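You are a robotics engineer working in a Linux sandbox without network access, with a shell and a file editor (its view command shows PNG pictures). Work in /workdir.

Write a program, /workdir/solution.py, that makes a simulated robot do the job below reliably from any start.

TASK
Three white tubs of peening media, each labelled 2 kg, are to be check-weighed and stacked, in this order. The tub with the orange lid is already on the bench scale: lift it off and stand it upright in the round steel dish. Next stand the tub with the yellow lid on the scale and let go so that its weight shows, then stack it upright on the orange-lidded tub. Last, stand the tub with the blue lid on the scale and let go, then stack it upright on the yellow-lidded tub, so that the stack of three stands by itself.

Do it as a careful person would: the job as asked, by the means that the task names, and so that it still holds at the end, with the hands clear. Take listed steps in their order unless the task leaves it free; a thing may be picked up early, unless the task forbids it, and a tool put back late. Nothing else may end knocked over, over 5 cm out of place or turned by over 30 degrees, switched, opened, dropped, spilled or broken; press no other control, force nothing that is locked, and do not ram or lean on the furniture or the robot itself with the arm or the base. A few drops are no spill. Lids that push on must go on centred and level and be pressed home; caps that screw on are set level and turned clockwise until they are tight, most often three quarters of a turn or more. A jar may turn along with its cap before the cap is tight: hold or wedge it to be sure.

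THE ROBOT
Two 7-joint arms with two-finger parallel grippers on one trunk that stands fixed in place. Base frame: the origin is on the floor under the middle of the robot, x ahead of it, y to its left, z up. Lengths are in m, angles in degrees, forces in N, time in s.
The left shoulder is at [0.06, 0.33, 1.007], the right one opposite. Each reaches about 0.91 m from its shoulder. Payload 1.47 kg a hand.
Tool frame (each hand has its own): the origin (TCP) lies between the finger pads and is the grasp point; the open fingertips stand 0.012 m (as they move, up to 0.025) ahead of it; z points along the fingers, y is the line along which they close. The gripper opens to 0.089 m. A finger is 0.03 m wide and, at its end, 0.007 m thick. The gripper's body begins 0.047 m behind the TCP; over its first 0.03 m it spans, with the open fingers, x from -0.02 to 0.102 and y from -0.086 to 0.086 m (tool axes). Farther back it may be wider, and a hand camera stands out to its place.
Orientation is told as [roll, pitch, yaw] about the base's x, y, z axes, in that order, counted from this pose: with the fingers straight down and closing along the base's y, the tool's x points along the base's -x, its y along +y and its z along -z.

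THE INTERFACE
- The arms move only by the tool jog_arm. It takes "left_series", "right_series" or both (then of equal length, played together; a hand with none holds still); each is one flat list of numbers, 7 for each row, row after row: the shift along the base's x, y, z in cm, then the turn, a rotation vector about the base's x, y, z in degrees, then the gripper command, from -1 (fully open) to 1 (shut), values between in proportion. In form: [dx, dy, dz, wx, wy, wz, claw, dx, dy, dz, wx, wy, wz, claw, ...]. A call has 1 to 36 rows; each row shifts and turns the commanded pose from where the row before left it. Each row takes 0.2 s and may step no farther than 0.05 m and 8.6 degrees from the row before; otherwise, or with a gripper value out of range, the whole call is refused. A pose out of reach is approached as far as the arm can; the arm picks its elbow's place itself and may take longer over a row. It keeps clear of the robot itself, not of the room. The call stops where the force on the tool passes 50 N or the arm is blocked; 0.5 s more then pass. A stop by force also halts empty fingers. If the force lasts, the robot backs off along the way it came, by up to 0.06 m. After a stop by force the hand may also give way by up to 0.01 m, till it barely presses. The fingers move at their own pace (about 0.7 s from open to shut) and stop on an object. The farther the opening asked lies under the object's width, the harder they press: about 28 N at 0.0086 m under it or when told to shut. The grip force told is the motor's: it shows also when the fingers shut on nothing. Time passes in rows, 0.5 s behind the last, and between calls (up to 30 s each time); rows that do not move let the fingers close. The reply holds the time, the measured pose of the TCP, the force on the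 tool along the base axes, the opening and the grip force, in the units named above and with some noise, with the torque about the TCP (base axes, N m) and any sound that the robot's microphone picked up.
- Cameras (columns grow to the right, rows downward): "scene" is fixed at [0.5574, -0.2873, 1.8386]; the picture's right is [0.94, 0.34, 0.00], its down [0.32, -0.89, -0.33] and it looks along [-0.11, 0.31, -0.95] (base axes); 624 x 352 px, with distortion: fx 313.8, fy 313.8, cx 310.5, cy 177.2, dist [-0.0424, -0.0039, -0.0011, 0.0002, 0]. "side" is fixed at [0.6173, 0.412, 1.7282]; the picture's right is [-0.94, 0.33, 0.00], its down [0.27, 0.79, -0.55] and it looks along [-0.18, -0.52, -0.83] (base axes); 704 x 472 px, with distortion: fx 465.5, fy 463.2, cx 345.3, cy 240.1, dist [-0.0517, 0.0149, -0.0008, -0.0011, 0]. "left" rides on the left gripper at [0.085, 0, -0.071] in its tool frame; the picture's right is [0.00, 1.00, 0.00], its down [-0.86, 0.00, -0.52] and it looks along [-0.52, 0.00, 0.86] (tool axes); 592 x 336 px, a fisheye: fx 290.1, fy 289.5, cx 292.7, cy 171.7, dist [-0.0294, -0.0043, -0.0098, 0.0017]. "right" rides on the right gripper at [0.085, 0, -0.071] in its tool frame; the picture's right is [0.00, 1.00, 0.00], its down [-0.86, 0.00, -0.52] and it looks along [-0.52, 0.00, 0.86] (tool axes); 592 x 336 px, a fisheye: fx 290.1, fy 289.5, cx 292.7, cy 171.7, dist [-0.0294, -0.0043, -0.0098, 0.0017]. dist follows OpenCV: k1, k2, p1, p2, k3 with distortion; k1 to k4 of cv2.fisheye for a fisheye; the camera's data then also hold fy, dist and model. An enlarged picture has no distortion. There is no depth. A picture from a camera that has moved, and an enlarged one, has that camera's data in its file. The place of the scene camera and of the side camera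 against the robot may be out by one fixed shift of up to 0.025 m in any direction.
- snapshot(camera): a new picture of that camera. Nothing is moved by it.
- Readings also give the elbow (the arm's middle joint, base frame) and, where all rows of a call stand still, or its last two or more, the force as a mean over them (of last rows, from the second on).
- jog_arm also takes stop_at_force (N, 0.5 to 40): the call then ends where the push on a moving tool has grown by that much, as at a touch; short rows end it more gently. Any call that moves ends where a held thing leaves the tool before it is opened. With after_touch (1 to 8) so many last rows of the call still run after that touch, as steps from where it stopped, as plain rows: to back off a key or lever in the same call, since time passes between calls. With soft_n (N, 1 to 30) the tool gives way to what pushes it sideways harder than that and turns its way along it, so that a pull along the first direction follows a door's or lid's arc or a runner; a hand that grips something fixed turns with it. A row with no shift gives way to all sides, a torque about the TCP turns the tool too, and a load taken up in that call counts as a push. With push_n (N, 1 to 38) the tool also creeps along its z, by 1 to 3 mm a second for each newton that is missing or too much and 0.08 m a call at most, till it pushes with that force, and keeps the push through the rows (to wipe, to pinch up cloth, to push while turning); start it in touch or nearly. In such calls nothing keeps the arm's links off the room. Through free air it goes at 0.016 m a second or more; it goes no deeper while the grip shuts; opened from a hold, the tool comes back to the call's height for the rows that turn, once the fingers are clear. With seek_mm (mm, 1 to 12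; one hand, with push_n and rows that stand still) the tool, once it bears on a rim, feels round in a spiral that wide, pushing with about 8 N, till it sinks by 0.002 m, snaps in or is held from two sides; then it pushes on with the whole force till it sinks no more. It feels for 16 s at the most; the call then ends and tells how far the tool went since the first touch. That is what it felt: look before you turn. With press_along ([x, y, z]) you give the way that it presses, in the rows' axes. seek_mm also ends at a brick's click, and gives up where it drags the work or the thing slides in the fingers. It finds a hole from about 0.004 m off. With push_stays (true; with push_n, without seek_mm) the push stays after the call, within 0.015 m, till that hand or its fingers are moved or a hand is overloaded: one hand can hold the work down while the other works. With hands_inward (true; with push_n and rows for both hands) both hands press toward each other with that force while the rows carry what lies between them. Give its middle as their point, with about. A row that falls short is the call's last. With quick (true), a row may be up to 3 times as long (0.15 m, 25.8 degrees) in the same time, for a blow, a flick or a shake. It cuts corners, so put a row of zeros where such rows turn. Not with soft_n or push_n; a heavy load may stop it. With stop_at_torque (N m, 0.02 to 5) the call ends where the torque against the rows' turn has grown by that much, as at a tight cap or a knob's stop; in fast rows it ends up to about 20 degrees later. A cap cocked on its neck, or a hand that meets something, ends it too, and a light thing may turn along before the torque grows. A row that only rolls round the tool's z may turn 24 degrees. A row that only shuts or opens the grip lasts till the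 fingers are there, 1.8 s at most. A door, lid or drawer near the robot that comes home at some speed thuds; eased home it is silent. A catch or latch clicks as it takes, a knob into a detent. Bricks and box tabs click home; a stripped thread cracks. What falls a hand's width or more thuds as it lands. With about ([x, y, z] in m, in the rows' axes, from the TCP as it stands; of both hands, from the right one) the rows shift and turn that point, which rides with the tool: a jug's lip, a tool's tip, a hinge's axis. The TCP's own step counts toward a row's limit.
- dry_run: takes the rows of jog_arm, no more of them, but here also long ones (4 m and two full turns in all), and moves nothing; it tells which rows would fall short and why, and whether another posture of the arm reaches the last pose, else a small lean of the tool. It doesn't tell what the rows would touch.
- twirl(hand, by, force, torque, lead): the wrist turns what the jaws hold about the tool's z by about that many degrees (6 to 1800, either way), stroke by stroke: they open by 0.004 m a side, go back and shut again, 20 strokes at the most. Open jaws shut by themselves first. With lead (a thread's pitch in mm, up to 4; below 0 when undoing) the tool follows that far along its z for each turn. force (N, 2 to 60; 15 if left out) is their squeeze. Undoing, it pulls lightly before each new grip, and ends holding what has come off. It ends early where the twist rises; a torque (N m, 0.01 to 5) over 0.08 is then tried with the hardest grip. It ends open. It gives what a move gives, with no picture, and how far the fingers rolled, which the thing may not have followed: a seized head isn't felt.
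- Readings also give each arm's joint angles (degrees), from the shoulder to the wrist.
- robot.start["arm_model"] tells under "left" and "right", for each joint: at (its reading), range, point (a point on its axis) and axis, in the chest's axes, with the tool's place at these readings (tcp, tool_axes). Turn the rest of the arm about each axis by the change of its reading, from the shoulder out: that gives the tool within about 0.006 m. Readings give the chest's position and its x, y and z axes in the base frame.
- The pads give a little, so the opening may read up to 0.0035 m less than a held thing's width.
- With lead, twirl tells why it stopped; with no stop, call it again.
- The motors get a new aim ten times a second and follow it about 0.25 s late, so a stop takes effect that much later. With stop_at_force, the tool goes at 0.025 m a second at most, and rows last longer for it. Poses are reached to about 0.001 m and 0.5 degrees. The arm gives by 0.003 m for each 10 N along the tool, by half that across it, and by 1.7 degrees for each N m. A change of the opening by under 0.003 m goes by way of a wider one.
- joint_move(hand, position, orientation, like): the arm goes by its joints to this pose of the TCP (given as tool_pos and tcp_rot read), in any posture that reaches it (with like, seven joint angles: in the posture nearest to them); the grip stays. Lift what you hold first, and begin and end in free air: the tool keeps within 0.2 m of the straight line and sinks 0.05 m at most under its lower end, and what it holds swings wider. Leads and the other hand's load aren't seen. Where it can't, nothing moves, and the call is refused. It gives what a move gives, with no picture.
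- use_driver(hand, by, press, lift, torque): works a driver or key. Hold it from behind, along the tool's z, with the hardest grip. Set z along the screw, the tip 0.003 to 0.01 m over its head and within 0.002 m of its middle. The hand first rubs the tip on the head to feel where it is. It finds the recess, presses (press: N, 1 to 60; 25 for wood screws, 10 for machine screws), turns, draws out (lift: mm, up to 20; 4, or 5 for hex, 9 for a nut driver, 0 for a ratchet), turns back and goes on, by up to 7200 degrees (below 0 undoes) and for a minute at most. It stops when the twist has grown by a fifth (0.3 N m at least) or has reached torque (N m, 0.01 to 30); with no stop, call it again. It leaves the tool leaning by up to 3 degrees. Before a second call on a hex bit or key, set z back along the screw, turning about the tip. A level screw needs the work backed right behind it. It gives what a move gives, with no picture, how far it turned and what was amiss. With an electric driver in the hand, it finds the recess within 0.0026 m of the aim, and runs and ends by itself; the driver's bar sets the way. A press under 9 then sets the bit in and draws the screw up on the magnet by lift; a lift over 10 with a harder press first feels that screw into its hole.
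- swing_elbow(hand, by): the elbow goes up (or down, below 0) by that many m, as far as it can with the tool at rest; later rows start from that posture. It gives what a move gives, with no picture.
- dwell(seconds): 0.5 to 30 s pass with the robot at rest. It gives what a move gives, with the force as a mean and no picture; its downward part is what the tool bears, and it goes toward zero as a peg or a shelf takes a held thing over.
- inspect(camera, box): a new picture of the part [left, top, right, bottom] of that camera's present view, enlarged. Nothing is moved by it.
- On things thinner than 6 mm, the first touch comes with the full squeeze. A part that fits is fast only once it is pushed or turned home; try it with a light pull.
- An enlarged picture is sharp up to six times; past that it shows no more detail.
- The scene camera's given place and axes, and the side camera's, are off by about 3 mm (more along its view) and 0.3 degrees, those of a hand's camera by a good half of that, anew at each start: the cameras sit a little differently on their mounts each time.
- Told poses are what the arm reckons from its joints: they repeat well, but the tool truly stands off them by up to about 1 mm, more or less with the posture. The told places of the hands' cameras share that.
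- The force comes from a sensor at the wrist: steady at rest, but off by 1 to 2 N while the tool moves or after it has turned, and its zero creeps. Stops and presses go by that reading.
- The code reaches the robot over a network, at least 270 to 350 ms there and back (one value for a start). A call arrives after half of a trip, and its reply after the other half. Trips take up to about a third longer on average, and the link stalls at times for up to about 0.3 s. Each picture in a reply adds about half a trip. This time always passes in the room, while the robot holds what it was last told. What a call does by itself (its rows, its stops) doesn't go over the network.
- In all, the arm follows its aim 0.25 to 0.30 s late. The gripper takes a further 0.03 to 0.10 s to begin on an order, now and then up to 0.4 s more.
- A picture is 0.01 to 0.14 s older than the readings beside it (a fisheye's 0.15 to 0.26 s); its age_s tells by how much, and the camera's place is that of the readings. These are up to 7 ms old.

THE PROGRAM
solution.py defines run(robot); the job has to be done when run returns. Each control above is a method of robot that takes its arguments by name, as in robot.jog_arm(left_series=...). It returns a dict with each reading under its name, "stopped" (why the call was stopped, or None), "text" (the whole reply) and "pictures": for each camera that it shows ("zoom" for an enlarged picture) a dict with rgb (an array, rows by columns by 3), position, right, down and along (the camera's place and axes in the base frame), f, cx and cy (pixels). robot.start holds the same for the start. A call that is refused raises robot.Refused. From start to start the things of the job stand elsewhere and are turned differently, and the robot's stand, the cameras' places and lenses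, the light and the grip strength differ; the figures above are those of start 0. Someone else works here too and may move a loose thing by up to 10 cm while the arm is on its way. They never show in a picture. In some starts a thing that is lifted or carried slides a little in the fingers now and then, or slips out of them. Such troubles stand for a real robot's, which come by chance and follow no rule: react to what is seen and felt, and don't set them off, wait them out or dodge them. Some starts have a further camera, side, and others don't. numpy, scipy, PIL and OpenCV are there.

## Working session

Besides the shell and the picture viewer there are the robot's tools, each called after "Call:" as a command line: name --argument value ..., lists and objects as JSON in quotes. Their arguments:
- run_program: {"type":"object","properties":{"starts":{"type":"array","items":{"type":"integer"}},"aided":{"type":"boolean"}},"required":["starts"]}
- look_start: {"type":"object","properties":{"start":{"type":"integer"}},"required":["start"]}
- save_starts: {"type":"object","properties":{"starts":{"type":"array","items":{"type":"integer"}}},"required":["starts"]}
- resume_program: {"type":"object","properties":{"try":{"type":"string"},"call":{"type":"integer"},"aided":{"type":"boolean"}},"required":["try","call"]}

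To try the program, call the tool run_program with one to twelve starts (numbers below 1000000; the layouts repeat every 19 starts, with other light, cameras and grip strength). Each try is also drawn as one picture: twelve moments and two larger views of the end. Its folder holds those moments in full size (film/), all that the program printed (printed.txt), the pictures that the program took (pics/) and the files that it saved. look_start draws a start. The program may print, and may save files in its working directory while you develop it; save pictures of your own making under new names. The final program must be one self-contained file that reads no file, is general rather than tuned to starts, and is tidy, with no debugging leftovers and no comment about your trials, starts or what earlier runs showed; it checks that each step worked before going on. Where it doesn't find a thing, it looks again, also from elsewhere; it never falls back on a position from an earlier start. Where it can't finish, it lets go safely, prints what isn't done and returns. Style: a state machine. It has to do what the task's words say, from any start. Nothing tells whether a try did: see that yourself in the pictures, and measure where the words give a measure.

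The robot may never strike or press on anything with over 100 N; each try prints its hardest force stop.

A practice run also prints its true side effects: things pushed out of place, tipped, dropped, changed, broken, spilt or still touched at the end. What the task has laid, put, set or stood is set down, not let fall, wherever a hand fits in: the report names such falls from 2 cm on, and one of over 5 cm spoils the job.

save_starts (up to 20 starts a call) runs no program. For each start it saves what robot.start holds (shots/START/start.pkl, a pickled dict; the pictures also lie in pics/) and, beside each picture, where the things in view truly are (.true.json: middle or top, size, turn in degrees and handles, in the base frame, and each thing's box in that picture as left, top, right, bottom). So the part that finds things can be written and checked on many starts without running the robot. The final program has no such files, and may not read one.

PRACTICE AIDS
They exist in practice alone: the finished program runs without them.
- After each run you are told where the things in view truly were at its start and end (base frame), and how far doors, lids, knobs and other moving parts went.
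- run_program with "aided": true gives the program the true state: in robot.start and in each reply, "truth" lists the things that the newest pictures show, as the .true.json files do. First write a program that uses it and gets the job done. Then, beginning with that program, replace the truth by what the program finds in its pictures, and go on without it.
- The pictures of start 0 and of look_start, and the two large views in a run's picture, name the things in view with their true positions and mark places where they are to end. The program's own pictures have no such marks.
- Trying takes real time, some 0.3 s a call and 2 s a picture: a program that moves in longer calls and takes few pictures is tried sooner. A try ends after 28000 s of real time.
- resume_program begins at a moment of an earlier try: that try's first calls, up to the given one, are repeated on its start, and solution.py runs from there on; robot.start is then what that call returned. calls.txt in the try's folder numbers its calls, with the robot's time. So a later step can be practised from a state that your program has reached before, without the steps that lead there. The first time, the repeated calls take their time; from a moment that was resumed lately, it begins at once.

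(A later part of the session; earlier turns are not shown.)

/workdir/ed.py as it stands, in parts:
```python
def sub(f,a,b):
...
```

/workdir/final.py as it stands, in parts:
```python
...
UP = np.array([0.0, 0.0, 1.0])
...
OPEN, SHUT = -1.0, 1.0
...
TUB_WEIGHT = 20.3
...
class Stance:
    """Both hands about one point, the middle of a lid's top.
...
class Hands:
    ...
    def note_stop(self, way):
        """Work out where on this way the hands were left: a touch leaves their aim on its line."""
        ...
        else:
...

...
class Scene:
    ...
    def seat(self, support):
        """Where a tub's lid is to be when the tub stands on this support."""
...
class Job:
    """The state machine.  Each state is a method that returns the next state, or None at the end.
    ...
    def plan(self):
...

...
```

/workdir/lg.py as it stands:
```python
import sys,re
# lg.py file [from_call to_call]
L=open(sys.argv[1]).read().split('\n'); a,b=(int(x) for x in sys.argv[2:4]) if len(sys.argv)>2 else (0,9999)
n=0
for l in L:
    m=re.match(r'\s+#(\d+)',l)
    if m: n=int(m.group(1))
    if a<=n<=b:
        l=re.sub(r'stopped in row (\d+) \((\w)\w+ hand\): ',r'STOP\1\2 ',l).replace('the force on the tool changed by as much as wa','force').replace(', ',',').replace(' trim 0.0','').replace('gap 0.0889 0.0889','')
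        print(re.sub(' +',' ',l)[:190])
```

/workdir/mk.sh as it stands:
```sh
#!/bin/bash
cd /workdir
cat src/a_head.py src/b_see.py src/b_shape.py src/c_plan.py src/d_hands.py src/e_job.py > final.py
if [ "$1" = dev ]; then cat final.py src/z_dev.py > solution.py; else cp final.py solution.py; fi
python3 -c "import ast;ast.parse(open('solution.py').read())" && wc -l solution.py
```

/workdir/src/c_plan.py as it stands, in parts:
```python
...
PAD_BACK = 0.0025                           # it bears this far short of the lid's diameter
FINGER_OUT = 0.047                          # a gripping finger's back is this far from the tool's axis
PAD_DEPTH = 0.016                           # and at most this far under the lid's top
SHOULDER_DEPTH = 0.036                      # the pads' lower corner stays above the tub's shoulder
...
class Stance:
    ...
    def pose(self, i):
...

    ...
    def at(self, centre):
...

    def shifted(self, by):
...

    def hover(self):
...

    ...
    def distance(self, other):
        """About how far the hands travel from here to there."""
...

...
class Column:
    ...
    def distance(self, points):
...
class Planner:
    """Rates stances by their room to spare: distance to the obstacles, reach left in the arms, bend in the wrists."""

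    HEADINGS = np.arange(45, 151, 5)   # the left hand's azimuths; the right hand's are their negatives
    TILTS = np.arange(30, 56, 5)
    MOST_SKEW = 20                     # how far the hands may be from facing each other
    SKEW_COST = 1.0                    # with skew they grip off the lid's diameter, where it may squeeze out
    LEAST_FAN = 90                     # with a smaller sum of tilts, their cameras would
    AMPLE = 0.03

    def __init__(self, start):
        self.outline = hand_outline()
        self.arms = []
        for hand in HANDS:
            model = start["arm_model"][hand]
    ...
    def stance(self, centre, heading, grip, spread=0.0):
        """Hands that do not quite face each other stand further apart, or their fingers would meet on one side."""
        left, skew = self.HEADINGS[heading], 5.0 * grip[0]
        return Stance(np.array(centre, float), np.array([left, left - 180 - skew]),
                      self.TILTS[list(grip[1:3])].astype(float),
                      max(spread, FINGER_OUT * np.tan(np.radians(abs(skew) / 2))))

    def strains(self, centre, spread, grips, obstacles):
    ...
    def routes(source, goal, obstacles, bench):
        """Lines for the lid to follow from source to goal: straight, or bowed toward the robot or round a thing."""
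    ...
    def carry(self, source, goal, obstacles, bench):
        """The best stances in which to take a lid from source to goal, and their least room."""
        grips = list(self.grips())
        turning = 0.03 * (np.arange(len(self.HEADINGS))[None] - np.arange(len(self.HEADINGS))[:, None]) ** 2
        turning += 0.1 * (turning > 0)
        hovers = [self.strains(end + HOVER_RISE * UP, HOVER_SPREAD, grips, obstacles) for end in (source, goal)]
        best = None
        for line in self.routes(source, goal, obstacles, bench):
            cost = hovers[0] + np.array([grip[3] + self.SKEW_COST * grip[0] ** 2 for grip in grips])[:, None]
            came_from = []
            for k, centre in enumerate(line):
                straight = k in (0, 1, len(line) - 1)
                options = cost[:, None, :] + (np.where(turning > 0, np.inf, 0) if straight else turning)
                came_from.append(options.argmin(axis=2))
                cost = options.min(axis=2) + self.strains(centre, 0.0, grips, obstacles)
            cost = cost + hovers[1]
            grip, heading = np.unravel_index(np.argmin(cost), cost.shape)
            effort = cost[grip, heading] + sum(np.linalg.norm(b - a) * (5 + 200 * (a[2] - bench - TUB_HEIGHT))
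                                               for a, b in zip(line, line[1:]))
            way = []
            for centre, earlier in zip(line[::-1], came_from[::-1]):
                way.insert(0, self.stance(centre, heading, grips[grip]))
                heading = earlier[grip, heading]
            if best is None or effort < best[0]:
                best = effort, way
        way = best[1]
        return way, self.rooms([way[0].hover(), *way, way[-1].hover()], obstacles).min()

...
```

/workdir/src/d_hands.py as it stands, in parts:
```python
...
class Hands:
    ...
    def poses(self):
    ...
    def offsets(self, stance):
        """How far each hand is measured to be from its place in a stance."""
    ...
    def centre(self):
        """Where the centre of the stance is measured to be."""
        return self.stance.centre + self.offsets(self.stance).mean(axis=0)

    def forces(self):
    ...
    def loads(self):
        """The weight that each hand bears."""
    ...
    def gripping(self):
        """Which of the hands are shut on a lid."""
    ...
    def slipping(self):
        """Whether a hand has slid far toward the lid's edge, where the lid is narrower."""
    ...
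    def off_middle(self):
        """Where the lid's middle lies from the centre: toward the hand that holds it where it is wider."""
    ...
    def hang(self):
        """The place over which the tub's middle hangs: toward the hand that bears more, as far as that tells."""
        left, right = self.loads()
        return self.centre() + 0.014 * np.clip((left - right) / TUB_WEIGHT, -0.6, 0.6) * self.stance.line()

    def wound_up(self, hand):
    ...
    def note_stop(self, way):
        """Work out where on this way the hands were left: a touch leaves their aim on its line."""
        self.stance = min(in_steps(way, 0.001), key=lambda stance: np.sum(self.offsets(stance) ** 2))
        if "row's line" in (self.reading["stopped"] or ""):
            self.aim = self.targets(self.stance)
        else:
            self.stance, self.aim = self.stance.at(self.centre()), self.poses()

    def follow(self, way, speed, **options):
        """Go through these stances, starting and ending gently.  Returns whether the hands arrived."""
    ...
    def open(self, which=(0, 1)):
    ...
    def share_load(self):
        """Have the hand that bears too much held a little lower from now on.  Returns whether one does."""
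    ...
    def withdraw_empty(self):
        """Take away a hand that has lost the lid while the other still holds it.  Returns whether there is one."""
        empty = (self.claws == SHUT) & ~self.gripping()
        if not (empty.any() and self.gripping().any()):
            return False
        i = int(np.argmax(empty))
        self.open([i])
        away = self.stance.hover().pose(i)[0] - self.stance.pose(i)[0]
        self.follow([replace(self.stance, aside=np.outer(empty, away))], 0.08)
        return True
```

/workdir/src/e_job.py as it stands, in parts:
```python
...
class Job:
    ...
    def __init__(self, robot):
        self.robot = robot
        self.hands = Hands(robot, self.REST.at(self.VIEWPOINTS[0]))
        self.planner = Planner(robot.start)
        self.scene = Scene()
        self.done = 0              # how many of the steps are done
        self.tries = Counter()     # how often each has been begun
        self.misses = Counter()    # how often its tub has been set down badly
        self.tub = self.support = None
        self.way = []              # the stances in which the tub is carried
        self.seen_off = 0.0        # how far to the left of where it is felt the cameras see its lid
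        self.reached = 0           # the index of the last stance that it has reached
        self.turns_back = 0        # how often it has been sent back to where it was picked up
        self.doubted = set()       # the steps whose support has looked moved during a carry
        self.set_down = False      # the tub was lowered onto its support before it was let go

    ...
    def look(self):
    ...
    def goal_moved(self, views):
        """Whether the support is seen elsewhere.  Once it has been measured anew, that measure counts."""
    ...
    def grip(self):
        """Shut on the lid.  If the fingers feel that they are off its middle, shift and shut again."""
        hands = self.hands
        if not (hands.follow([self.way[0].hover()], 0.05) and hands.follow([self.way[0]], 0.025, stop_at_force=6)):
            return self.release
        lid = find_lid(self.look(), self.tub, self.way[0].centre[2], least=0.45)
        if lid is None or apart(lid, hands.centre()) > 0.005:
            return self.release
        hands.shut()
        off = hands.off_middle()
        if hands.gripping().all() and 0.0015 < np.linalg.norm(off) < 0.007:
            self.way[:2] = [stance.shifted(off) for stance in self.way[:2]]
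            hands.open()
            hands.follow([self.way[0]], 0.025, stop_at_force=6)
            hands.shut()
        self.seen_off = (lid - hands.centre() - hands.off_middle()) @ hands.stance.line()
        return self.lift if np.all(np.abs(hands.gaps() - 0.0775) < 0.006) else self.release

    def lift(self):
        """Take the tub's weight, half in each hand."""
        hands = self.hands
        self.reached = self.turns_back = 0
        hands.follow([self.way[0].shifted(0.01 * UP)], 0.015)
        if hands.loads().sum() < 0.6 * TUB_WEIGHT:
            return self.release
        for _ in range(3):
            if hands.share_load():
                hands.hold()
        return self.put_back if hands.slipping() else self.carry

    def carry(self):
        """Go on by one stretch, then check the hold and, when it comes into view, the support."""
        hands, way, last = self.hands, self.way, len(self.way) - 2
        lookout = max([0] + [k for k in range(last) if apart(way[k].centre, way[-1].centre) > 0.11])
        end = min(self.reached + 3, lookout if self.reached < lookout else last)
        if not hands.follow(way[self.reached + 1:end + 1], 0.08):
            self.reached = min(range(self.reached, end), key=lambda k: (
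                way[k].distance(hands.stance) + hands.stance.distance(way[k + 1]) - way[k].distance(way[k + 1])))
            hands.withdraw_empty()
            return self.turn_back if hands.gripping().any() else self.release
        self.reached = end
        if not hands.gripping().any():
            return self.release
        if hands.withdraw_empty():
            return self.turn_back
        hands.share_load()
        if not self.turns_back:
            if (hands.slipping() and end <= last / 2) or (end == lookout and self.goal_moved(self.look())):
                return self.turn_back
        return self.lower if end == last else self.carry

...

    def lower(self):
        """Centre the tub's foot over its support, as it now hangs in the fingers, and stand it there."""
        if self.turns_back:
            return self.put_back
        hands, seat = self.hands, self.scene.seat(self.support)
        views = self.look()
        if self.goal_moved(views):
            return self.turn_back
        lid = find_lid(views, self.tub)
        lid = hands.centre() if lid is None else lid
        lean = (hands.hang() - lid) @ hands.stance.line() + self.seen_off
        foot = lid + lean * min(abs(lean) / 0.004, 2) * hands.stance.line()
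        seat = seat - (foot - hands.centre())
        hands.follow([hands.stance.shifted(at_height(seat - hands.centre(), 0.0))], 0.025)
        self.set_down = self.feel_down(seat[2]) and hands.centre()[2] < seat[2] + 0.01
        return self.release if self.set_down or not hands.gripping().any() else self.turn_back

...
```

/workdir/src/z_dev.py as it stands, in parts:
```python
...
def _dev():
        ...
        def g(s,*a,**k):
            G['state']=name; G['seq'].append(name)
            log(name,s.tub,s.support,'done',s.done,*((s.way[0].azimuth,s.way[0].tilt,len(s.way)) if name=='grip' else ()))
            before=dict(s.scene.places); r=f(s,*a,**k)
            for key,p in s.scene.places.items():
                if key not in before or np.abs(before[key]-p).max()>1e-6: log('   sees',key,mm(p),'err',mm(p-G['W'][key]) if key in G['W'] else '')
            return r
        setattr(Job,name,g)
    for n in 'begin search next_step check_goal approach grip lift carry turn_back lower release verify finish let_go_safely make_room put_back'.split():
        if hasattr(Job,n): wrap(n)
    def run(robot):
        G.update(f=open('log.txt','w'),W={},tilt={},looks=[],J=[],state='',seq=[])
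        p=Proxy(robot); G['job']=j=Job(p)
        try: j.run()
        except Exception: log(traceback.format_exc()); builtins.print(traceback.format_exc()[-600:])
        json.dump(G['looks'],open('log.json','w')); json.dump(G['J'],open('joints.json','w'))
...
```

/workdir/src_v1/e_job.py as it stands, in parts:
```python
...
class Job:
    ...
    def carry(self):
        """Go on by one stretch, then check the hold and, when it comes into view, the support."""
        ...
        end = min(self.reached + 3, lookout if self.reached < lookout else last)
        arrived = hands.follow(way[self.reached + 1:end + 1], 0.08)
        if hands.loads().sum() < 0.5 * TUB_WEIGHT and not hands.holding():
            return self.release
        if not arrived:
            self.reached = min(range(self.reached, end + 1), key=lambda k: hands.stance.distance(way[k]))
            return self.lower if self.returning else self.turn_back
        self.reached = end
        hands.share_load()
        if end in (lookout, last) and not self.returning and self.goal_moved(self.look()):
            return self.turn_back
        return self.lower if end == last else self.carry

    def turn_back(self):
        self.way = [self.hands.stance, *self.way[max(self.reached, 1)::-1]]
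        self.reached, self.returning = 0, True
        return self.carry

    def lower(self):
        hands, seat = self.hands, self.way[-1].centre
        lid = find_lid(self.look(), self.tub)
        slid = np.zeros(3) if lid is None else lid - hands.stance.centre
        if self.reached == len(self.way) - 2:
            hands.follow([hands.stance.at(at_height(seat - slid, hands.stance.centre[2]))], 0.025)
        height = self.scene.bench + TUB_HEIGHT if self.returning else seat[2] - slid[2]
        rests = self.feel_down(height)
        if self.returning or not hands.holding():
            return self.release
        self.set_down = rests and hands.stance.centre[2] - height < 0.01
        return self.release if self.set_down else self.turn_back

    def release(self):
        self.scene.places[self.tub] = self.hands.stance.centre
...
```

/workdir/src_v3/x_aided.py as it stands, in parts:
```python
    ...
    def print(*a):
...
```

```bash
cd /workdir && python3 - <<'E'
from ed import sub
sub('c_plan.py','''FINGER_OUT = 0.047                          # a gripping finger's back is this far from the tool's axis
''','')
sub('c_plan.py','''                      self.TILTS[list(grip[1:3])].astype(float),
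                      max(spread, FINGER_OUT * np.tan(np.radians(abs(skew) / 2))))
''','''                      self.TILTS[list(grip[1:3])].astype(float), max(spread, 0.0004 * (abs(skew) - 5)))
''')
sub('c_plan.py','''        for line in self.routes(source, goal, obstacles, bench):
            cost = hovers[0] + np.array([grip[3] + self.SKEW_COST * grip[0] ** 2 for grip in grips])[:, None]
''','''        grip_costs = np.array([grip[3] + self.SKEW_COST * max(abs(grip[0]) - 1, 0) ** 2 for grip in grips])
        for line in self.routes(source, goal, obstacles, bench):
            cost = hovers[0] + grip_costs[:, None]
''')
sub('c_plan.py','SKEW_COST = 1.0 ','SKEW_COST = 1.5 ')
sub('d_hands.py','''        """Where the centre of the stance is measured to be."""
        return self.stance.centre + self.offsets(self.stance).mean(axis=0)
''','''        """Where the centre of the stance is measured to be, going by the hands that grip, if any do."""
        return self.stance.centre + self.offsets(self.stance)[self.gripping() | ~self.gripping().any()].mean(axis=0)
''')
sub('d_hands.py','''        """The place over which the tub's middle hangs: toward the hand that bears more, as far as that tells."""
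        left, right = self.loads()
        return self.centre() + 0.014 * np.clip((left - right) / TUB_WEIGHT, -0.6, 0.6) * self.stance.line()
''','''        """The place over which the tub's middle hangs: toward the pads of the hand that bears more."""
        left, right = self.loads()
        share = np.clip((left - right) / TUB_WEIGHT, -1, 1)
        return self.centre() + 1.25 * (PAD_BACK + self.stance.spread) * share * self.stance.line()
''')
sub('d_hands.py','''            self.stance, self.aim = self.stance.at(self.centre()), self.poses()

    def follow''','''            stance = self.stance.at(self.centre())
            self.stance = replace(stance, aside=stance.aside + self.offsets(stance))
            self.aim, self.trim = self.poses(), 0.0

    def follow''')
sub('d_hands.py','''        """Take away a hand that has lost the lid while the other still holds it.  Returns whether there is one."""
        empty = (self.claws == SHUT) & ~self.gripping()
        if not (empty.any() and self.gripping().any()):
            return False
        i = int(np.argmax(empty))
        self.open([i])
        away = self.stance.hover().pose(i)[0] - self.stance.pose(i)[0]
        self.follow([replace(self.stance, aside=np.outer(empty, away))], 0.08)
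        return True
''','''        """Take away a hand that has all but lost the lid while the other holds it.  Returns whether there is one."""
        gaps = self.gaps()
        empty = ~self.gripping() | (gaps < gaps.max() - 0.012)
        if np.any(self.claws == OPEN) or empty.sum() != 1:
            return False
        i = int(np.argmax(empty))
        self.open([i])
        away = self.stance.hover().pose(i)[0] - self.stance.pose(i)[0]
        self.follow([replace(self.stance, aside=self.stance.aside + np.outer(empty, away))], 0.08)
        return True
''')
sub('e_job.py','''        self.seen_off = 0.0        # how far to the left of where it is felt the cameras see its lid
''','')
sub('e_job.py','''        self.seen_off = (lid - hands.centre() - hands.off_middle()) @ hands.stance.line()
''','')
sub('e_job.py',' @ hands.stance.line() + self.seen_off',' @ hands.stance.line()')
sub('e_job.py','''        self.turns_back = 0        # how often it has been sent back to where it was picked up
''','''        self.halts = 0             # how often its way has been broken off
        self.returning = False     # the way now leads back to where it was picked up
''')
sub('e_job.py','''        self.reached = self.turns_back = 0
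''','''        self.reached, self.halts, self.returning = 0, 0, False
''')
s=open('src/e_job.py').read()
a=s.index("        if not hands.follow(way[self.reached + 1:end + 1], 0.08):"); b=s.index("    def lower(self):")
s=s[:a]+'''        arrived = hands.follow(way[self.reached + 1:end + 1], 0.08)
        self.reached = end if arrived else min(range(self.reached, end), key=lambda k: (
            way[k].distance(hands.stance) + hands.stance.distance(way[k + 1]) - way[k].distance(way[k + 1])))
        one_handed = hands.withdraw_empty()
        if not hands.gripping().any():
            return self.release
        if one_handed and self.reached > last / 2:
            return self.go_on
        if one_handed or not arrived:
            return self.turn_back
        hands.share_load()
        if not (self.returning or self.halts):
            if (hands.slipping() and end <= last / 2) or (end == lookout and self.goal_moved(self.look())):
                return self.turn_back
        return self.lower if end == last else self.carry

    def turn_back(self):
        """Head for where the tub was picked up."""
        if not self.returning:
            self.way, self.reached, self.returning = self.way[::-1], len(self.way) - 2 - self.reached, True
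        return self.go_on

    def go_on(self):
        """Take up the rest of the way, a little higher, since the tub may have sunk in the fingers."""
        here = self.hands.stance
        rest = [replace(stance.shifted(0.01 * UP), aside=here.aside) for stance in self.way[self.reached + 1:]]
        self.way, self.reached = [here] + rest, 0
        self.halts += 1
        return self.carry if self.halts <= 3 else self.put_back

'''+s[b:]
open('src/e_job.py','w').write(s)
sub('e_job.py','''        if self.turns_back:
            return self.put_back
''','''        if self.returning:
            return self.put_back
''')
sub('z_dev.py','carry turn_back','carry go_on turn_back')
E
./mk.sh dev; awk 'length>120' final.py; python3 p14.py | awk '{print $1,$2,$3,$4,$6,$8,$9,$10,$11,$12,$13}' | paste - - | cut -c1-150
```

```text
1173 solution.py
0.53 -0.07 o d 24 80 32 [ 65. -115.] [	0.53 -0.07 y s 14 34 39 [ 60. -125.] [110.
0.53 -0.07 y o 28 80 37 [ 65. -120.] [	0.53 -0.07 b s 23 32 95 [120. -60.] [120. -60.]
0.53 -0.07 b y 23 32 87 [120. -65.] [100. -85.]	0.53 -0.12 o d 20 92 30 [ 60. -115.] [
0.53 -0.12 y s 14 29 34 [ 60. -125.] [105.	0.53 -0.12 y o 28 81 38 [ 65. -120.] [
0.53 -0.12 b s 23 33 98 [120. -60.] [120. -60.]	0.53 -0.12 b y 23 33 95 [120. -60.] [100. -80.]
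0.58 -0.07 o d 24 89 36 [ 65. -115.] [	0.58 -0.07 y s 14 36 48 [ 65. -120.] [110.
0.58 -0.07 y o 28 92 39 [ 65. -120.] [	0.58 -0.07 b s 23 37 97 [120. -65.] [120. -65.]
0.58 -0.07 b y 16 31 83 [120. -70.] [ 95.	0.58 -0.12 o d 24 87 33 [ 70. -115.] [
0.58 -0.12 y s 14 31 43 [ 65. -120.] [105.	0.58 -0.12 y o 25 86 48 [ 70. -115.] [
0.58 -0.12 b s 23 38 102 [110. -70.] [120. -60.]	0.58 -0.12 b y 16 31 90 [120. -65.] [ 95.
0.63 -0.07 o d 18 87 41 [ 75. -110.] [	0.63 -0.07 y s 13 39 46 [ 75. -120.] [110.
0.63 -0.07 y o 26 51 77 [100. -85.] [ 85.	0.63 -0.07 b s 14 36 101 [110. -75.] [120. -65.]
0.63 -0.07 b y 10 31 77 [120. -80.] [ 100.	0.63 -0.12 o d 15 81 50 [ 80. -105.] [
0.63 -0.12 y s 13 34 44 [ 75. -120.] [110.	0.63 -0.12 y o 26 50 79 [100. -85.] [ 90.
0.63 -0.12 b s 16 37 105 [115. -75.] [120. -70.]	0.63 -0.12 b y 4 25 80 [120. -75.] [ 95.
```

```bash
cd /workdir && cat src/y_res.py; cat > src/y_mid.py <<'E'

_N={'coarse steel shot tub':'orange','fine steel shot tub':'yellow','ceramic bead tub':'blue','steel parts dish':'dish','bench scale':'scale'}
def _begin(self):
    h,S=self.hands,self.scene; S.bench=.85; sc=np.array([*SCALE,.868]); self.done=DONE
    S.places=dict(scale=sc,orange=sc+[0,0,.12],blue=sc+[.01,-.16,.102],yellow=sc+[.02,.32,.102],dish=sc+[.02,.18,.024]); S.homes=dict(S.places); S.missing=[]
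    for tub,sup in self.STEPS[:DONE]: S.places[tub]=S.seat(sup)
    self.tub,self.support=self.STEPS[DONE]; self.plan()
    az=[];ti=[]
    for p,a in h.poses(): az.append(np.degrees(np.arctan2(-a[1,2],-a[0,2]))); ti.append(np.degrees(np.arccos(-a[2,2])))
    h.claws[:]=SHUT; h.stance=Stance(S.places[self.tub],np.array(az),np.array(ti),0.0085); h.reading={**h.reading,'stopped':None}
    h.stance=h.stance.at(h.centre()); h.note_stop([h.stance,h.stance])
    self.way=[replace(s,azimuth=h.stance.azimuth.mean()*0+s.azimuth.mean()+(h.stance.azimuth-h.stance.azimuth.mean()),tilt=h.stance.tilt,spread=0.0085) for s in self.way]
    way=self.way; last=len(way)-2
    self.reached=min(range(last+1),key=lambda k:way[k].distance(h.stance)+h.stance.distance(way[k+1])-way[k].distance(way[k+1]))
    print('reached',self.reached,last,h.gaps())
    one=h.withdraw_empty()
    if not h.gripping().any(): return self.release
    return self.go_on if one and self.reached>last/2 else self.turn_back
Job.begin=_begin
Job.STEPS=Job.STEPS
_ns=Job.next_step
Job.next_step=lambda self: None
E
cat > mid.sh <<'E'
(cat final.py; echo "DONE=$1; SCALE=($2,$3)"; cat src/y_mid.py src/z_dev.py) > solution.py
E
bash mid.sh 3 .58 -.07
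```

```text
def _res():
    NAMES={'coarse steel shot tub':'orange','fine steel shot tub':'yellow','ceramic bead tub':'blue','steel parts dish':'dish','bench scale':'scale'}
    def begin(s):
        h=s.hands; P=h.poses(); z=np.array([p[1][:,2] for p in P])
        az=np.degrees(np.arctan2(-z[:,1],-z[:,0])); t=np.degrees(np.arccos(-z[:,2]))
        h.stance=min((Stance(np.zeros(3),az,t,sp) for sp in np.arange(0,.1,.005)),key=lambda st:np.ptp(h.offsets(st),axis=0).max())
        h.stance=h.stance.at(h.centre())
        for t in s.robot.start['truth']:
            if t['name'] in NAMES: s.scene.places[NAMES[t['name']]]=np.array([*t['centre'][:2],t['foot_top_z'][1]])
        sc=s.scene; sc.bench=.85; sc.homes=dict(sc.places); sc.missing=[m for m in sc.missing if m not in sc.places]; s.done=DONE
        return s.search if sc.missing else s.next_step
    Job.begin=begin
_res()
```

Call:
resume_program --try "032_start55" --call 121 --aided true

```text
start 55: the program ran to its end; ended at 284 s after 8 calls; force stops 0; side effects: none; picture: runs/039_start55/film.png
truly, at the start (base frame, m): coarse steel shot tub middle [0.58, -0.07, 0.928], turned -90.0 degrees; steel parts dish middle [0.6, 0.11, 0.871], turned -90.0 degrees; fine steel shot tub middle [0.6, 0.25, 0.91], turned -90.0 degrees; bench scale middle [0.58, -0.07, 0.859], turned -90.0 degrees; ceramic bead tub middle [0.59, -0.23, 0.91], turned -90.0 degrees; bench scale tare button middle [0.494, -0.125, 0.869], slid to -0.0 (shut 0.0, open 0.002)
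truly, at the end (base frame, m): coarse steel shot tub middle [0.598, 0.105, 0.924], turned -75.0 degrees; steel parts dish middle [0.6, 0.11, 0.871], turned -90.0 degrees; fine steel shot tub middle [0.597, 0.102, 1.044], turned -23.0 degrees; bench scale middle [0.582, -0.066, 0.859], turned -89.0 degrees; ceramic bead tub middle [0.568, -0.201, 0.91], turned -89.0 degrees; bench scale tare button middle [0.497, -0.122, 0.869], slid to -0.0 (shut 0.0, open 0.002); test disc middle [0.767, -0.435, 0.856], turned -93.0 degrees; test disc middle [0.803, -0.386, 0.856], turned -105.0 degrees; test disc tray middle [0.785, -0.46, 0.859], turned -90.0 degrees; finished parts tray middle [0.763, 0.06, 0.861], turned -90.0 degrees; test disc middle [0.803, -0.484, 0.856], turned -81.0 degrees; test disc middle [0.767, -0.533, 0.856], turned -69.0 degrees; matt gear middle [0.788, 0.092, 0.859], turned -59.0 degrees; start button middle [0.983, -0.395, 0.925], slid to -0.0 (shut 0.0, open 0.004); matt gear middle [0.79, 0.152, 0.859], turned -90.0 degrees; stop button middle [0.983, -0.465, 0.925], slid to -0.0 (shut 0.0, open 0.004)
truly, parts that move: bench scale tare button slides from 0 (shut) to 2 (open) mm: -0 at the start, -0 to -0 on the way, -0 at the end; start button slides from 0 (shut) to 4 (open) mm: -0 at the start, -0 to -0 on the way, -0 at the end; stop button slides from 0 (shut) to 4 (open) mm: -0 at the start, -0 to -0 on the way, -0 at the end
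reached 0 3 [0.0744 0.    ]
Done: the tubs are weighed and stand stacked in the dish.
tries [0, 0, 0, 0, 0, 0] {} {'search': 0, 'turn_back': 1} t 282.9
```

```bash
cd /workdir && python3 lg.py $(ls -d runs/* | tail -1)/log.txt; bash mid.sh 2 .63 -.07
```

```text
begin None None done 0
 #1 t=269.6 tcp[586,-231,981] F[[-1.6,3.9,-5.9],[0.8,0.1,0.9]] gap 0.0737 0.0889 true [587,-214,997] tilt 18 
 #2 t=272.4 tcp[590,-239,1009] F[[-1.2,3.3,-6.2],[-0.2,0.2,0.0]] gap 0.0737 0.0889 true [587,-214,997] tilt 17 
 sees scale [580,-70,868] err [-2,0,0]
 sees orange [600,110,984] err [2,5,0]
 sees blue [590,-230,970] err [3,-16,-27]
 sees yellow [600,110,1104] err [3,8,0]
 sees dish [600,110,892] err [0,0,0]
turn_back blue scale done 3
go_on blue scale done 3
carry blue scale done 3
lower blue scale done 3
put_back blue scale done 3
 #3 t=274.5 tcp[590,-239,1008] F[[-1.7,4.0,-4.8],[-0.2,0.2,-0.2]] gap 0.0737 0.0889 true [587,-215,997] tilt 17 
 #4 t=276.6 tcp[590,-239,1008] F[[-2.2,4.7,-2.8],[-0.2,0.2,-0.2]] gap 0.0737 0.0889 true [587,-215,997] tilt 18 
release blue scale done 3
 !! MOVED scale [582,-70,868] [582,-66,868] tilt 0
 !! MOVED blue [587,-215,997] [568,-203,970] tilt 0
 #5 t=279.2 tcp[590,-239,1007] F[[-0.1,0.4,-1.2],[-0.1,0.2,-0.1]] 
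 #6 t=282.9 tcp[590,-241,1060] F[[0.1,0.2,-0.3],[-0.2,0.1,0.1]] 
 sees blue [593,-221,981] err [25,-20,11]
verify blue scale done 3
 sees blue [567,-199,964] err [-1,2,-6]
next_step blue scale done 3
```

Call:
resume_program --try "032_start61" --call 108 --aided true

```text
start 61: the program ran to its end; ended at 252 s after 13 calls; force stops 0; side effects: none; picture: runs/040_start61/film.png
truly, at the start (base frame, m): coarse steel shot tub middle [0.63, -0.07, 0.928], turned -90.0 degrees; steel parts dish middle [0.65, 0.11, 0.871], turned -90.0 degrees; fine steel shot tub middle [0.65, 0.25, 0.91], turned -90.0 degrees; bench scale middle [0.63, -0.07, 0.859], turned -90.0 degrees; ceramic bead tub middle [0.64, -0.23, 0.91], turned -90.0 degrees
truly, at the end (base frame, m): coarse steel shot tub middle [0.647, 0.105, 0.924], turned -85.0 degrees; steel parts dish middle [0.65, 0.11, 0.871], turned -90.0 degrees; fine steel shot tub middle [0.643, 0.102, 1.044], turned -52.0 degrees; bench scale middle [0.63, -0.07, 0.859], turned -90.0 degrees; ceramic bead tub middle [0.64, -0.23, 0.91], turned -90.0 degrees; finished parts tray middle [0.813, 0.06, 0.861], turned -90.0 degrees; matt gear middle [0.838, 0.092, 0.859], turned -59.0 degrees; bench scale tare button middle [0.544, -0.125, 0.869], slid to -0.0 (shut 0.0, open 0.002); matt gear middle [0.84, 0.152, 0.859], turned -90.0 degrees; bearing ring middle [0.788, 0.287, 0.86], turned -72.0 degrees; bright gear middle [0.842, 0.262, 0.859], turned -21.0 degrees; bearing ring middle [0.788, 0.359, 0.86], turned -81.0 degrees; bright gear middle [0.84, 0.32, 0.859], turned -44.0 degrees; raw parts tray middle [0.815, 0.35, 0.861], turned -90.0 degrees; bright gear middle [0.841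, 0.38, 0.859], turned -67.0 degrees; bearing ring middle [0.787, 0.436, 0.86], turned -90.0 degrees
truly, parts that move: bench scale tare button slides from 0 (shut) to 2 (open) mm: -0 at the start, -0 to -0 on the way, -0 at the end
reached 4 5 [0.    0.078]
Done: the tubs are weighed and stand stacked in the dish.
tries [0, 0, 0, 0, 0, 0] {} {'search': 0, 'turn_back': 0} t 250.6
```

```bash
cd /workdir && python3 lg.py $(ls -d runs/* | tail -1)/log.txt
```

```text
begin None None done 0
 #1 t=230.5 tcp[653,109,1112] F[[-0.1,-0.0,-0.3],[-0.7,2.2,-2.3]] gap 0.0889 0.078 true [650,91,1109] tilt 4 
 #2 t=233.2 tcp[652,117,1139] F[[0.2,-0.0,-0.5],[-1.1,2.3,-2.4]] gap 0.0889 0.078 true [651,90,1109] tilt 4 
 sees scale [630,-70,868] err [0,0,0]
 sees orange [650,110,984] err [2,6,0]
 sees blue [640,-230,970] err [0,0,0]
 sees yellow [628,-85,988] err [-23,-175,-121]
 sees dish [650,110,892] err [0,0,0]
go_on yellow orange done 2
carry yellow orange done 2
 #3 t=235.8 tcp[648,129,1141] F[[0.2,-0.2,-0.4],[3.0,-1.5,-8.3]] gap 0.0889 0.078 true [648,98,1108] tilt 2 
lower yellow orange done 2
 #6 t=239.3 tcp[646,136,1141] F[[0.0,-0.3,-0.6],[2.5,-2.6,-7.5]] gap 0.0889 0.078 true [646,102,1108] tilt 3 
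 #7 t=241.4 tcp[646,136,1140] F[[0.1,-0.3,-0.4],[2.0,-2.6,-5.9]] gap 0.0889 0.078 true [645,102,1108] tilt 3 
 #8 t=243.5 tcp[646,136,1139] F[[-0.2,-0.2,-0.5],[1.4,-2.8,-4.8]] gap 0.0889 0.078 true [645,103,1108] tilt 3 
 #9 t=245.7 tcp[646,136,1138] F[[0.0,0.1,-0.4],[0.6,-3.1,-3.0]] gap 0.0889 0.078 true [645,103,1108] tilt 3 
release yellow orange done 2
 !! MOVED yellow [645,103,1108] [643,102,1104] tilt 0
 #10 t=248.2 tcp[646,136,1138] F[[-0.2,0.1,-0.4],[-0.5,-0.2,-0.7]] 
 #11 t=250.6 tcp[641,140,1169] F[[-0.1,-0.3,-0.1],[0.4,0.4,0.1]] ['left hand out of reach,approached as far as the arm can: row 6 (row 6: the arm is stretched; short by 0.007 m and 0.0 degre
 sees yellow [649,115,1128] err [6,13,24]
verify yellow orange done 2
 sees yellow [646,103,1103] err [3,1,-1]
next_step yellow orange done 3
```

```bash
cd /workdir && bash mid.sh 2 .53 -.12
```

```text
(no output)
```

Call:
resume_program --try "032_start64" --call 141 --aided true

```text
start 64: the program ran to its end; ended at 341 s after 14 calls; force stops 0; side effects: none; picture: runs/041_start64/film.png
truly, at the start (base frame, m): coarse steel shot tub middle [0.53, -0.12, 0.928], turned -90.0 degrees; steel parts dish middle [0.55, 0.06, 0.871], turned -90.0 degrees; fine steel shot tub middle [0.55, 0.2, 0.91], turned -90.0 degrees; bench scale middle [0.53, -0.12, 0.859], turned -90.0 degrees; ceramic bead tub middle [0.54, -0.28, 0.91], turned -90.0 degrees; bench scale tare button middle [0.444, -0.175, 0.869], slid to -0.0 (shut 0.0, open 0.002)
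truly, at the end (base frame, m): coarse steel shot tub middle [0.549, 0.059, 0.924], turned -110.0 degrees; steel parts dish middle [0.55, 0.06, 0.871], turned -90.0 degrees; fine steel shot tub middle [0.528, -0.137, 0.928], turned -64.0 degrees; bench scale middle [0.53, -0.12, 0.859], turned -90.0 degrees; ceramic bead tub middle [0.54, -0.28, 0.91], turned -90.0 degrees; bench scale tare button middle [0.444, -0.175, 0.869], slid to -0.0 (shut 0.0, open 0.002); finished parts tray middle [0.713, 0.01, 0.861], turned -90.0 degrees; matt gear middle [0.738, 0.042, 0.859], turned -59.0 degrees; matt gear middle [0.74, 0.102, 0.859], turned -90.0 degrees; test disc middle [0.753, -0.436, 0.856], turned -105.0 degrees; test disc middle [0.717, -0.485, 0.856], turned -93.0 degrees; bearing ring middle [0.688, 0.237, 0.86], turned -72.0 degrees; bright gear middle [0.742, 0.212, 0.859], turned -21.0 degrees; test disc tray middle [0.735, -0.51, 0.859], turned -90.0 degrees
truly, parts that move: bench scale tare button slides from 0 (shut) to 2 (open) mm: -0 at the start, -0 to -0 on the way, -0 at the end
reached 2 5 [0.0776 0.0776]
Done: the tubs are weighed and stand stacked in the dish.
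tries [0, 0, 0, 0, 0, 0] {} {'search': 0, 'turn_back': 1} t 340.2
```

```bash
cd /workdir && python3 lg.py $(ls -d runs/* | tail -1)/log.txt | grep -v sees; ./mk.sh dev
```

```text
begin None None done 0
turn_back yellow orange done 2
go_on yellow orange done 2
carry yellow orange done 2
 #1 t=310.6 tcp[528,-136,1052] F[[-3.8,3.7,3.0],[4.0,-4.1,-23.4]] gap 0.0776 0.0776 true [525,-139,1063] tilt 5 
lower yellow orange done 2
put_back yellow orange done 2
 #2 t=312.5 tcp[529,-137,1039] F[[-2.2,6.4,2.4],[2.8,-6.1,-30.5]] gap 0.026 0.0776 trim 2.6 true [522,-150,1044] tilt 10 STOP5l the force on the tool changed by as much as w 
 #3 t=316.4 tcp[528,-136,1044] F[[0.5,0.1,0.6],[-0.4,-0.1,-21.2]] gap 0.0888 0.0776 trim 2.6 true [523,-144,1056] tilt 12 
 #4 t=319.1 tcp[532,-128,1070] F[[0.0,0.1,-0.1],[-0.1,-0.0,-20.7]] gap 0.0888 0.0776 true [523,-144,1058] tilt 12 
 #5 t=322.8 tcp[532,-129,1015] F[[-0.4,0.1,-0.3],[0.4,-0.4,-16.2]] gap 0.0888 0.0772 true [525,-142,1002] tilt 8 STOP14r the force on the tool changed by as much as 
 #6 t=324.6 tcp[532,-129,1009] F[[-0.1,-0.2,0.0],[0.5,-0.7,-13.9]] gap 0.0888 0.0772 true [528,-137,992] tilt 3 STOP4r the force on the tool changed by as much as 
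 #7 t=326.6 tcp[532,-129,1009] F[[-0.2,-0.2,0.2],[-1.7,-1.7,-10.0]] gap 0.0888 0.0772 true [528,-137,992] tilt 3 
 #8 t=328.7 tcp[533,-129,1008] F[[0.1,-0.1,-0.1],[-2.3,-1.9,-7.4]] gap 0.0888 0.0772 true [528,-137,992] tilt 3 
 #9 t=330.8 tcp[533,-129,1007] F[[0.1,0.1,0.0],[-2.3,-2.1,-6.2]] gap 0.0888 0.0772 true [528,-137,992] tilt 2 
 #10 t=332.8 tcp[533,-129,1005] F[[0.1,-0.1,0.1],[0.8,-1.6,-3.6]] gap 0.0888 0.0772 true [531,-136,988] tilt 0 
release yellow orange done 2
 #11 t=336.7 tcp[531,-129,1002] F[[-0.1,-0.0,0.0],[0.3,-0.1,-1.0]] gap 0.0888 0.0888 
 #12 t=340.2 tcp[533,-127,1055] F[[-0.0,-0.1,-0.0],[0.2,0.0,-0.2]] gap 0.0888 0.0888 
verify yellow orange done 2
next_step yellow orange done 2

1173 solution.py
```

Call:
run_program --starts '[55,57,58,61,64,47,46,44]' --aided true

```text
start 55: the program ran to its end; ended at 394 s after 180 calls; force stops 0; side effects: none; picture: runs/042_start55/film.png
truly, at the start (base frame, m): coarse steel shot tub middle [0.58, -0.07, 0.928], turned -90.0 degrees; steel parts dish middle [0.6, 0.11, 0.871], turned -90.0 degrees; fine steel shot tub middle [0.6, 0.25, 0.91], turned -90.0 degrees; bench scale middle [0.58, -0.07, 0.859], turned -90.0 degrees; ceramic bead tub middle [0.59, -0.23, 0.91], turned -90.0 degrees; bench scale tare button middle [0.494, -0.125, 0.869], slid to -0.0 (shut 0.0, open 0.002)
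truly, at the end (base frame, m): coarse steel shot tub middle [0.6, 0.111, 0.924], turned -76.0 degrees; steel parts dish middle [0.6, 0.11, 0.871], turned -90.0 degrees; fine steel shot tub middle [0.6, 0.11, 1.044], turned -35.0 degrees; bench scale middle [0.58, -0.07, 0.859], turned -90.0 degrees; ceramic bead tub middle [0.6, 0.11, 1.164], turned -110.0 degrees; bench scale tare button middle [0.494, -0.125, 0.869], slid to -0.0 (shut 0.0, open 0.002)
truly, parts that move: bench scale tare button slides from 0 (shut) to 2 (open) mm: -0 at the start, -0 to -0 on the way, -0 at the end; start button slides from 0 (shut) to 4 (open) mm: -0 at the start, -0 to -0 on the way, -0 at the end; stop button slides from 0 (shut) to 4 (open) mm: -0 at the start, -0 to -0 on the way, -0 at the end
Done: the tubs are weighed and stand stacked in the dish.
tries [2, 1, 1, 1, 1, 1] {} {'search': 1, 'turn_back': 0} t 392.2

start 57: the program ran to its end; ended at 706 s after 313 calls; force stops 0; side effects: none; picture: runs/042_start57/film.png
truly, at the start (base frame, m): coarse steel shot tub middle [0.63, -0.12, 0.928], turned -90.0 degrees; steel parts dish middle [0.65, 0.06, 0.871], turned -90.0 degrees; fine steel shot tub middle [0.65, 0.2, 0.91], turned -90.0 degrees; bench scale middle [0.63, -0.12, 0.859], turned -90.0 degrees; ceramic bead tub middle [0.64, -0.28, 0.91], turned -90.0 degrees
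truly, at the end (base frame, m): coarse steel shot tub middle [0.65, 0.056, 0.924], turned -49.0 degrees; steel parts dish middle [0.65, 0.06, 0.871], turned -90.0 degrees; fine steel shot tub middle [0.65, 0.055, 1.044], turned -55.0 degrees; bench scale middle [0.63, -0.119, 0.859], turned -90.0 degrees; ceramic bead tub middle [0.631, -0.245, 0.919], turned -107.0 degrees; bench scale tare button middle [0.544, -0.174, 0.869], slid to -0.0 (shut 0.0, open 0.002)
truly, parts that move: bench scale tare button slides from 0 (shut) to 2 (open) mm: -0 at the start, -0 to -0 on the way, -0 at the end; start button slides from 0 (shut) to 4 (open) mm: -0 at the start, -0 to -0 on the way, -0 at the end; stop button slides from 0 (shut) to 4 (open) mm: -0 at the start, -0 to -0 on the way, -0 at the end
Stopped: a step has failed too often. Not done: stand the blue-lidded tub on the yellow-lidded tub.
tries [1, 1, 1, 1, 11, 0] {} {'search': 1, 'turn_back': 0} t 705.6

start 58: the program ran to its end; ended at 359 s after 162 calls; force stops 0; side effects: none; picture: runs/042_start58/film.png
truly, at the start (base frame, m): coarse steel shot tub middle [0.58, -0.12, 0.928], turned -90.0 degrees; steel parts dish middle [0.6, 0.06, 0.871], turned -90.0 degrees; fine steel shot tub middle [0.6, 0.2, 0.91], turned -90.0 degrees; bench scale middle [0.58, -0.12, 0.859], turned -90.0 degrees; ceramic bead tub middle [0.59, -0.28, 0.91], turned -90.0 degrees; bench scale tare button middle [0.494, -0.175, 0.869], slid to -0.0 (shut 0.0, open 0.002)
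truly, at the end (base frame, m): coarse steel shot tub middle [0.597, 0.06, 0.924], turned -40.0 degrees; steel parts dish middle [0.6, 0.059, 0.871], turned -90.0 degrees; fine steel shot tub middle [0.597, 0.06, 1.044], turned -46.0 degrees; bench scale middle [0.58, -0.12, 0.859], turned -90.0 degrees; ceramic bead tub middle [0.596, 0.063, 1.164], turned -125.0 degrees; bench scale tare button middle [0.494, -0.175, 0.869], slid to -0.0 (shut 0.0, open 0.002)
truly, parts that move: bench scale tare button slides from 0 (shut) to 2 (open) mm: -0 at the start, -0 to -0 on the way, -0 at the end; start button slides from 0 (shut) to 4 (open) mm: -0 at the start, -0 to -0 on the way, -0 at the end; stop button slides from 0 (shut) to 4 (open) mm: -0 at the start, -0 to -0 on the way, -0 at the end
Done: the tubs are weighed and stand stacked in the dish.
tries [1, 1, 1, 1, 1, 1] {} {'search': 1, 'turn_back': 0} t 358.1

start 61: the program ran to its end; ended at 371 s after 171 calls; force stops 0; side effects: none; picture: runs/042_start61/film.png
truly, at the start (base frame, m): coarse steel shot tub middle [0.63, -0.07, 0.928], turned -90.0 degrees; steel parts dish middle [0.65, 0.11, 0.871], turned -90.0 degrees; fine steel shot tub middle [0.65, 0.25, 0.91], turned -90.0 degrees; bench scale middle [0.63, -0.07, 0.859], turned -90.0 degrees; ceramic bead tub middle [0.64, -0.23, 0.91], turned -90.0 degrees
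truly, at the end (base frame, m): coarse steel shot tub middle [0.647, 0.107, 0.924], turned -89.0 degrees; steel parts dish middle [0.65, 0.11, 0.871], turned -90.0 degrees; fine steel shot tub middle [0.648, 0.107, 1.044], turned -65.0 degrees; bench scale middle [0.63, -0.07, 0.859], turned -90.0 degrees; ceramic bead tub middle [0.649, 0.108, 1.164], turned -114.0 degrees; bench scale tare button middle [0.544, -0.125, 0.869], slid to -0.0 (shut 0.0, open 0.002)
truly, parts that move: bench scale tare button slides from 0 (shut) to 2 (open) mm: -0 at the start, -0 to -0 on the way, -0 at the end; start button slides from 0 (shut) to 4 (open) mm: -0 at the start, -0 to -0 on the way, -0 at the end; stop button slides from 0 (shut) to 4 (open) mm: -0 at the start, -0 to -0 on the way, -0 at the end
Done: the tubs are weighed and stand stacked in the dish.
tries [1, 1, 1, 1, 1, 1] {} {'search': 1, 'turn_back': 0} t 369.4

start 64: the program ran to its end; ended at 497 s after 215 calls; force stops 0; side effects: none; picture: runs/042_start64/film.png
truly, at the start (base frame, m): coarse steel shot tub middle [0.53, -0.12, 0.928], turned -90.0 degrees; steel parts dish middle [0.55, 0.06, 0.871], turned -90.0 degrees; fine steel shot tub middle [0.55, 0.2, 0.91], turned -90.0 degrees; bench scale middle [0.53, -0.12, 0.859], turned -90.0 degrees; ceramic bead tub middle [0.54, -0.28, 0.91], turned -90.0 degrees; bench scale tare button middle [0.444, -0.175, 0.869], slid to -0.0 (shut 0.0, open 0.002)
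truly, at the end (base frame, m): coarse steel shot tub middle [0.547, 0.059, 0.924], turned -85.0 degrees; steel parts dish middle [0.55, 0.06, 0.871], turned -90.0 degrees; fine steel shot tub middle [0.545, 0.056, 1.044], turned -45.0 degrees; bench scale middle [0.53, -0.12, 0.859], turned -90.0 degrees; ceramic bead tub middle [0.545, 0.057, 1.164], turned -114.0 degrees; bench scale tare button middle [0.444, -0.175, 0.869], slid to -0.0 (shut 0.0, open 0.002)
truly, parts that move: bench scale tare button slides from 0 (shut) to 2 (open) mm: -0 at the start, -0 to -0 on the way, -0 at the end; start button slides from 0 (shut) to 4 (open) mm: -0 at the start, -0 to -0 on the way, -0 at the end; stop button slides from 0 (shut) to 4 (open) mm: -0 at the start, -0 to -0 on the way, -0 at the end
Done: the tubs are weighed and stand stacked in the dish.
tries [1, 1, 1, 2, 2, 1] {} {'search': 1, 'turn_back': 2} t 495.3

start 47: the program ran to its end; ended at 484 s after 209 calls; force stops 0; side effects: none; picture: runs/042_start47/film.png
truly, at the start (base frame, m): coarse steel shot tub middle [0.63, -0.07, 0.928], turned -90.0 degrees; steel parts dish middle [0.65, 0.11, 0.871], turned -90.0 degrees; fine steel shot tub middle [0.65, 0.25, 0.91], turned -90.0 degrees; bench scale middle [0.63, -0.07, 0.859], turned -90.0 degrees; ceramic bead tub middle [0.64, -0.23, 0.91], turned -90.0 degrees; bench scale tare button middle [0.544, -0.125, 0.869], slid to -0.0 (shut 0.0, open 0.002)
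truly, at the end (base frame, m): coarse steel shot tub middle [0.647, 0.11, 0.924], turned -90.0 degrees; steel parts dish middle [0.65, 0.11, 0.871], turned -90.0 degrees; fine steel shot tub middle [0.651, 0.117, 1.044], turned -71.0 degrees; bench scale middle [0.63, -0.07, 0.859], turned -90.0 degrees; ceramic bead tub middle [0.651, 0.116, 1.164], turned -109.0 degrees; bench scale tare button middle [0.544, -0.125, 0.869], slid to -0.0 (shut 0.0, open 0.002)
truly, parts that move: bench scale tare button slides from 0 (shut) to 2 (open) mm: -0 at the start, -0 to -0 on the way, -0 at the end; start button slides from 0 (shut) to 4 (open) mm: -0 at the start, -0 to -0 on the way, -0 at the end; stop button slides from 0 (shut) to 4 (open) mm: -0 at the start, -0 to -0 on the way, -0 at the end
Done: the tubs are weighed and stand stacked in the dish.
tries [1, 2, 1, 1, 2, 1] {} {'search': 1, 'turn_back': 2} t 482.4

start 46: the program ran to its end; ended at 377 s after 178 calls; force stops 0; side effects: none; picture: runs/042_start46/film.png
truly, at the start (base frame, m): coarse steel shot tub middle [0.53, -0.07, 0.928], turned -90.0 degrees; steel parts dish middle [0.55, 0.11, 0.871], turned -90.0 degrees; fine steel shot tub middle [0.55, 0.25, 0.91], turned -90.0 degrees; bench scale middle [0.53, -0.07, 0.859], turned -90.0 degrees; ceramic bead tub middle [0.54, -0.23, 0.91], turned -90.0 degrees; bench scale tare button middle [0.444, -0.125, 0.869], slid to -0.0 (shut 0.0, open 0.002)
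truly, at the end (base frame, m): coarse steel shot tub middle [0.548, 0.111, 0.924], turned -70.0 degrees; steel parts dish middle [0.55, 0.11, 0.871], turned -90.0 degrees; fine steel shot tub middle [0.547, 0.111, 1.044], turned -97.0 degrees; bench scale middle [0.53, -0.07, 0.859], turned -90.0 degrees; ceramic bead tub middle [0.546, 0.116, 1.164], turned -111.0 degrees; bench scale tare button middle [0.444, -0.125, 0.869], slid to -0.0 (shut 0.0, open 0.002)
truly, parts that move: bench scale tare button slides from 0 (shut) to 2 (open) mm: -0 at the start, -0 to -0 on the way, -0 at the end; start button slides from 0 (shut) to 4 (open) mm: -0 at the start, -0 to -0 on the way, -0 at the end; main switch turns from 0 (shut) to 90 (open) degrees: 90 at the start, 90 to 90 on the way, 90 at the end; stop button slides from 0 (shut) to 4 (open) mm: -0 at the start, -0 to -0 on the way, -0 at the end
Done: the tubs are weighed and stand stacked in the dish.
tries [1, 2, 1, 1, 1, 1] {} {'search': 1, 'turn_back': 0} t 376.0

start 44: the program ran to its end; ended at 453 s after 212 calls; force stops 0; side effects: none; picture: runs/042_start44/film.png
truly, at the start (base frame, m): coarse steel shot tub middle [0.58, -0.12, 0.928], turned -90.0 degrees; steel parts dish middle [0.6, 0.06, 0.871], turned -90.0 degrees; fine steel shot tub middle [0.6, 0.2, 0.91], turned -90.0 degrees; bench scale middle [0.58, -0.12, 0.859], turned -90.0 degrees; ceramic bead tub middle [0.59, -0.28, 0.91], turned -90.0 degrees; bench scale tare button middle [0.494, -0.175, 0.869], slid to -0.0 (shut 0.0, open 0.002)
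truly, at the end (base frame, m): coarse steel shot tub middle [0.599, 0.058, 0.924], turned -90.0 degrees; steel parts dish middle [0.6, 0.06, 0.871], turned -90.0 degrees; fine steel shot tub middle [0.598, 0.058, 1.044], turned -40.0 degrees; bench scale middle [0.58, -0.12, 0.859], turned -90.0 degrees; ceramic bead tub middle [0.597, 0.058, 1.164], turned -109.0 degrees; bench scale tare button middle [0.494, -0.175, 0.869], slid to -0.0 (shut 0.0, open 0.002)
truly, parts that move: bench scale tare button slides from 0 (shut) to 2 (open) mm: -0 at the start, -0 to -0 on the way, -0 at the end; start button slides from 0 (shut) to 4 (open) mm: -0 at the start, -0 to -0 on the way, -0 at the end; stop button slides from 0 (shut) to 4 (open) mm: -0 at the start, -0 to -0 on the way, -0 at the end
Done: the tubs are weighed and stand stacked in the dish.
tries [1, 1, 1, 3, 1, 1] {} {'search': 1, 'turn_back': 4} t 451.8
```

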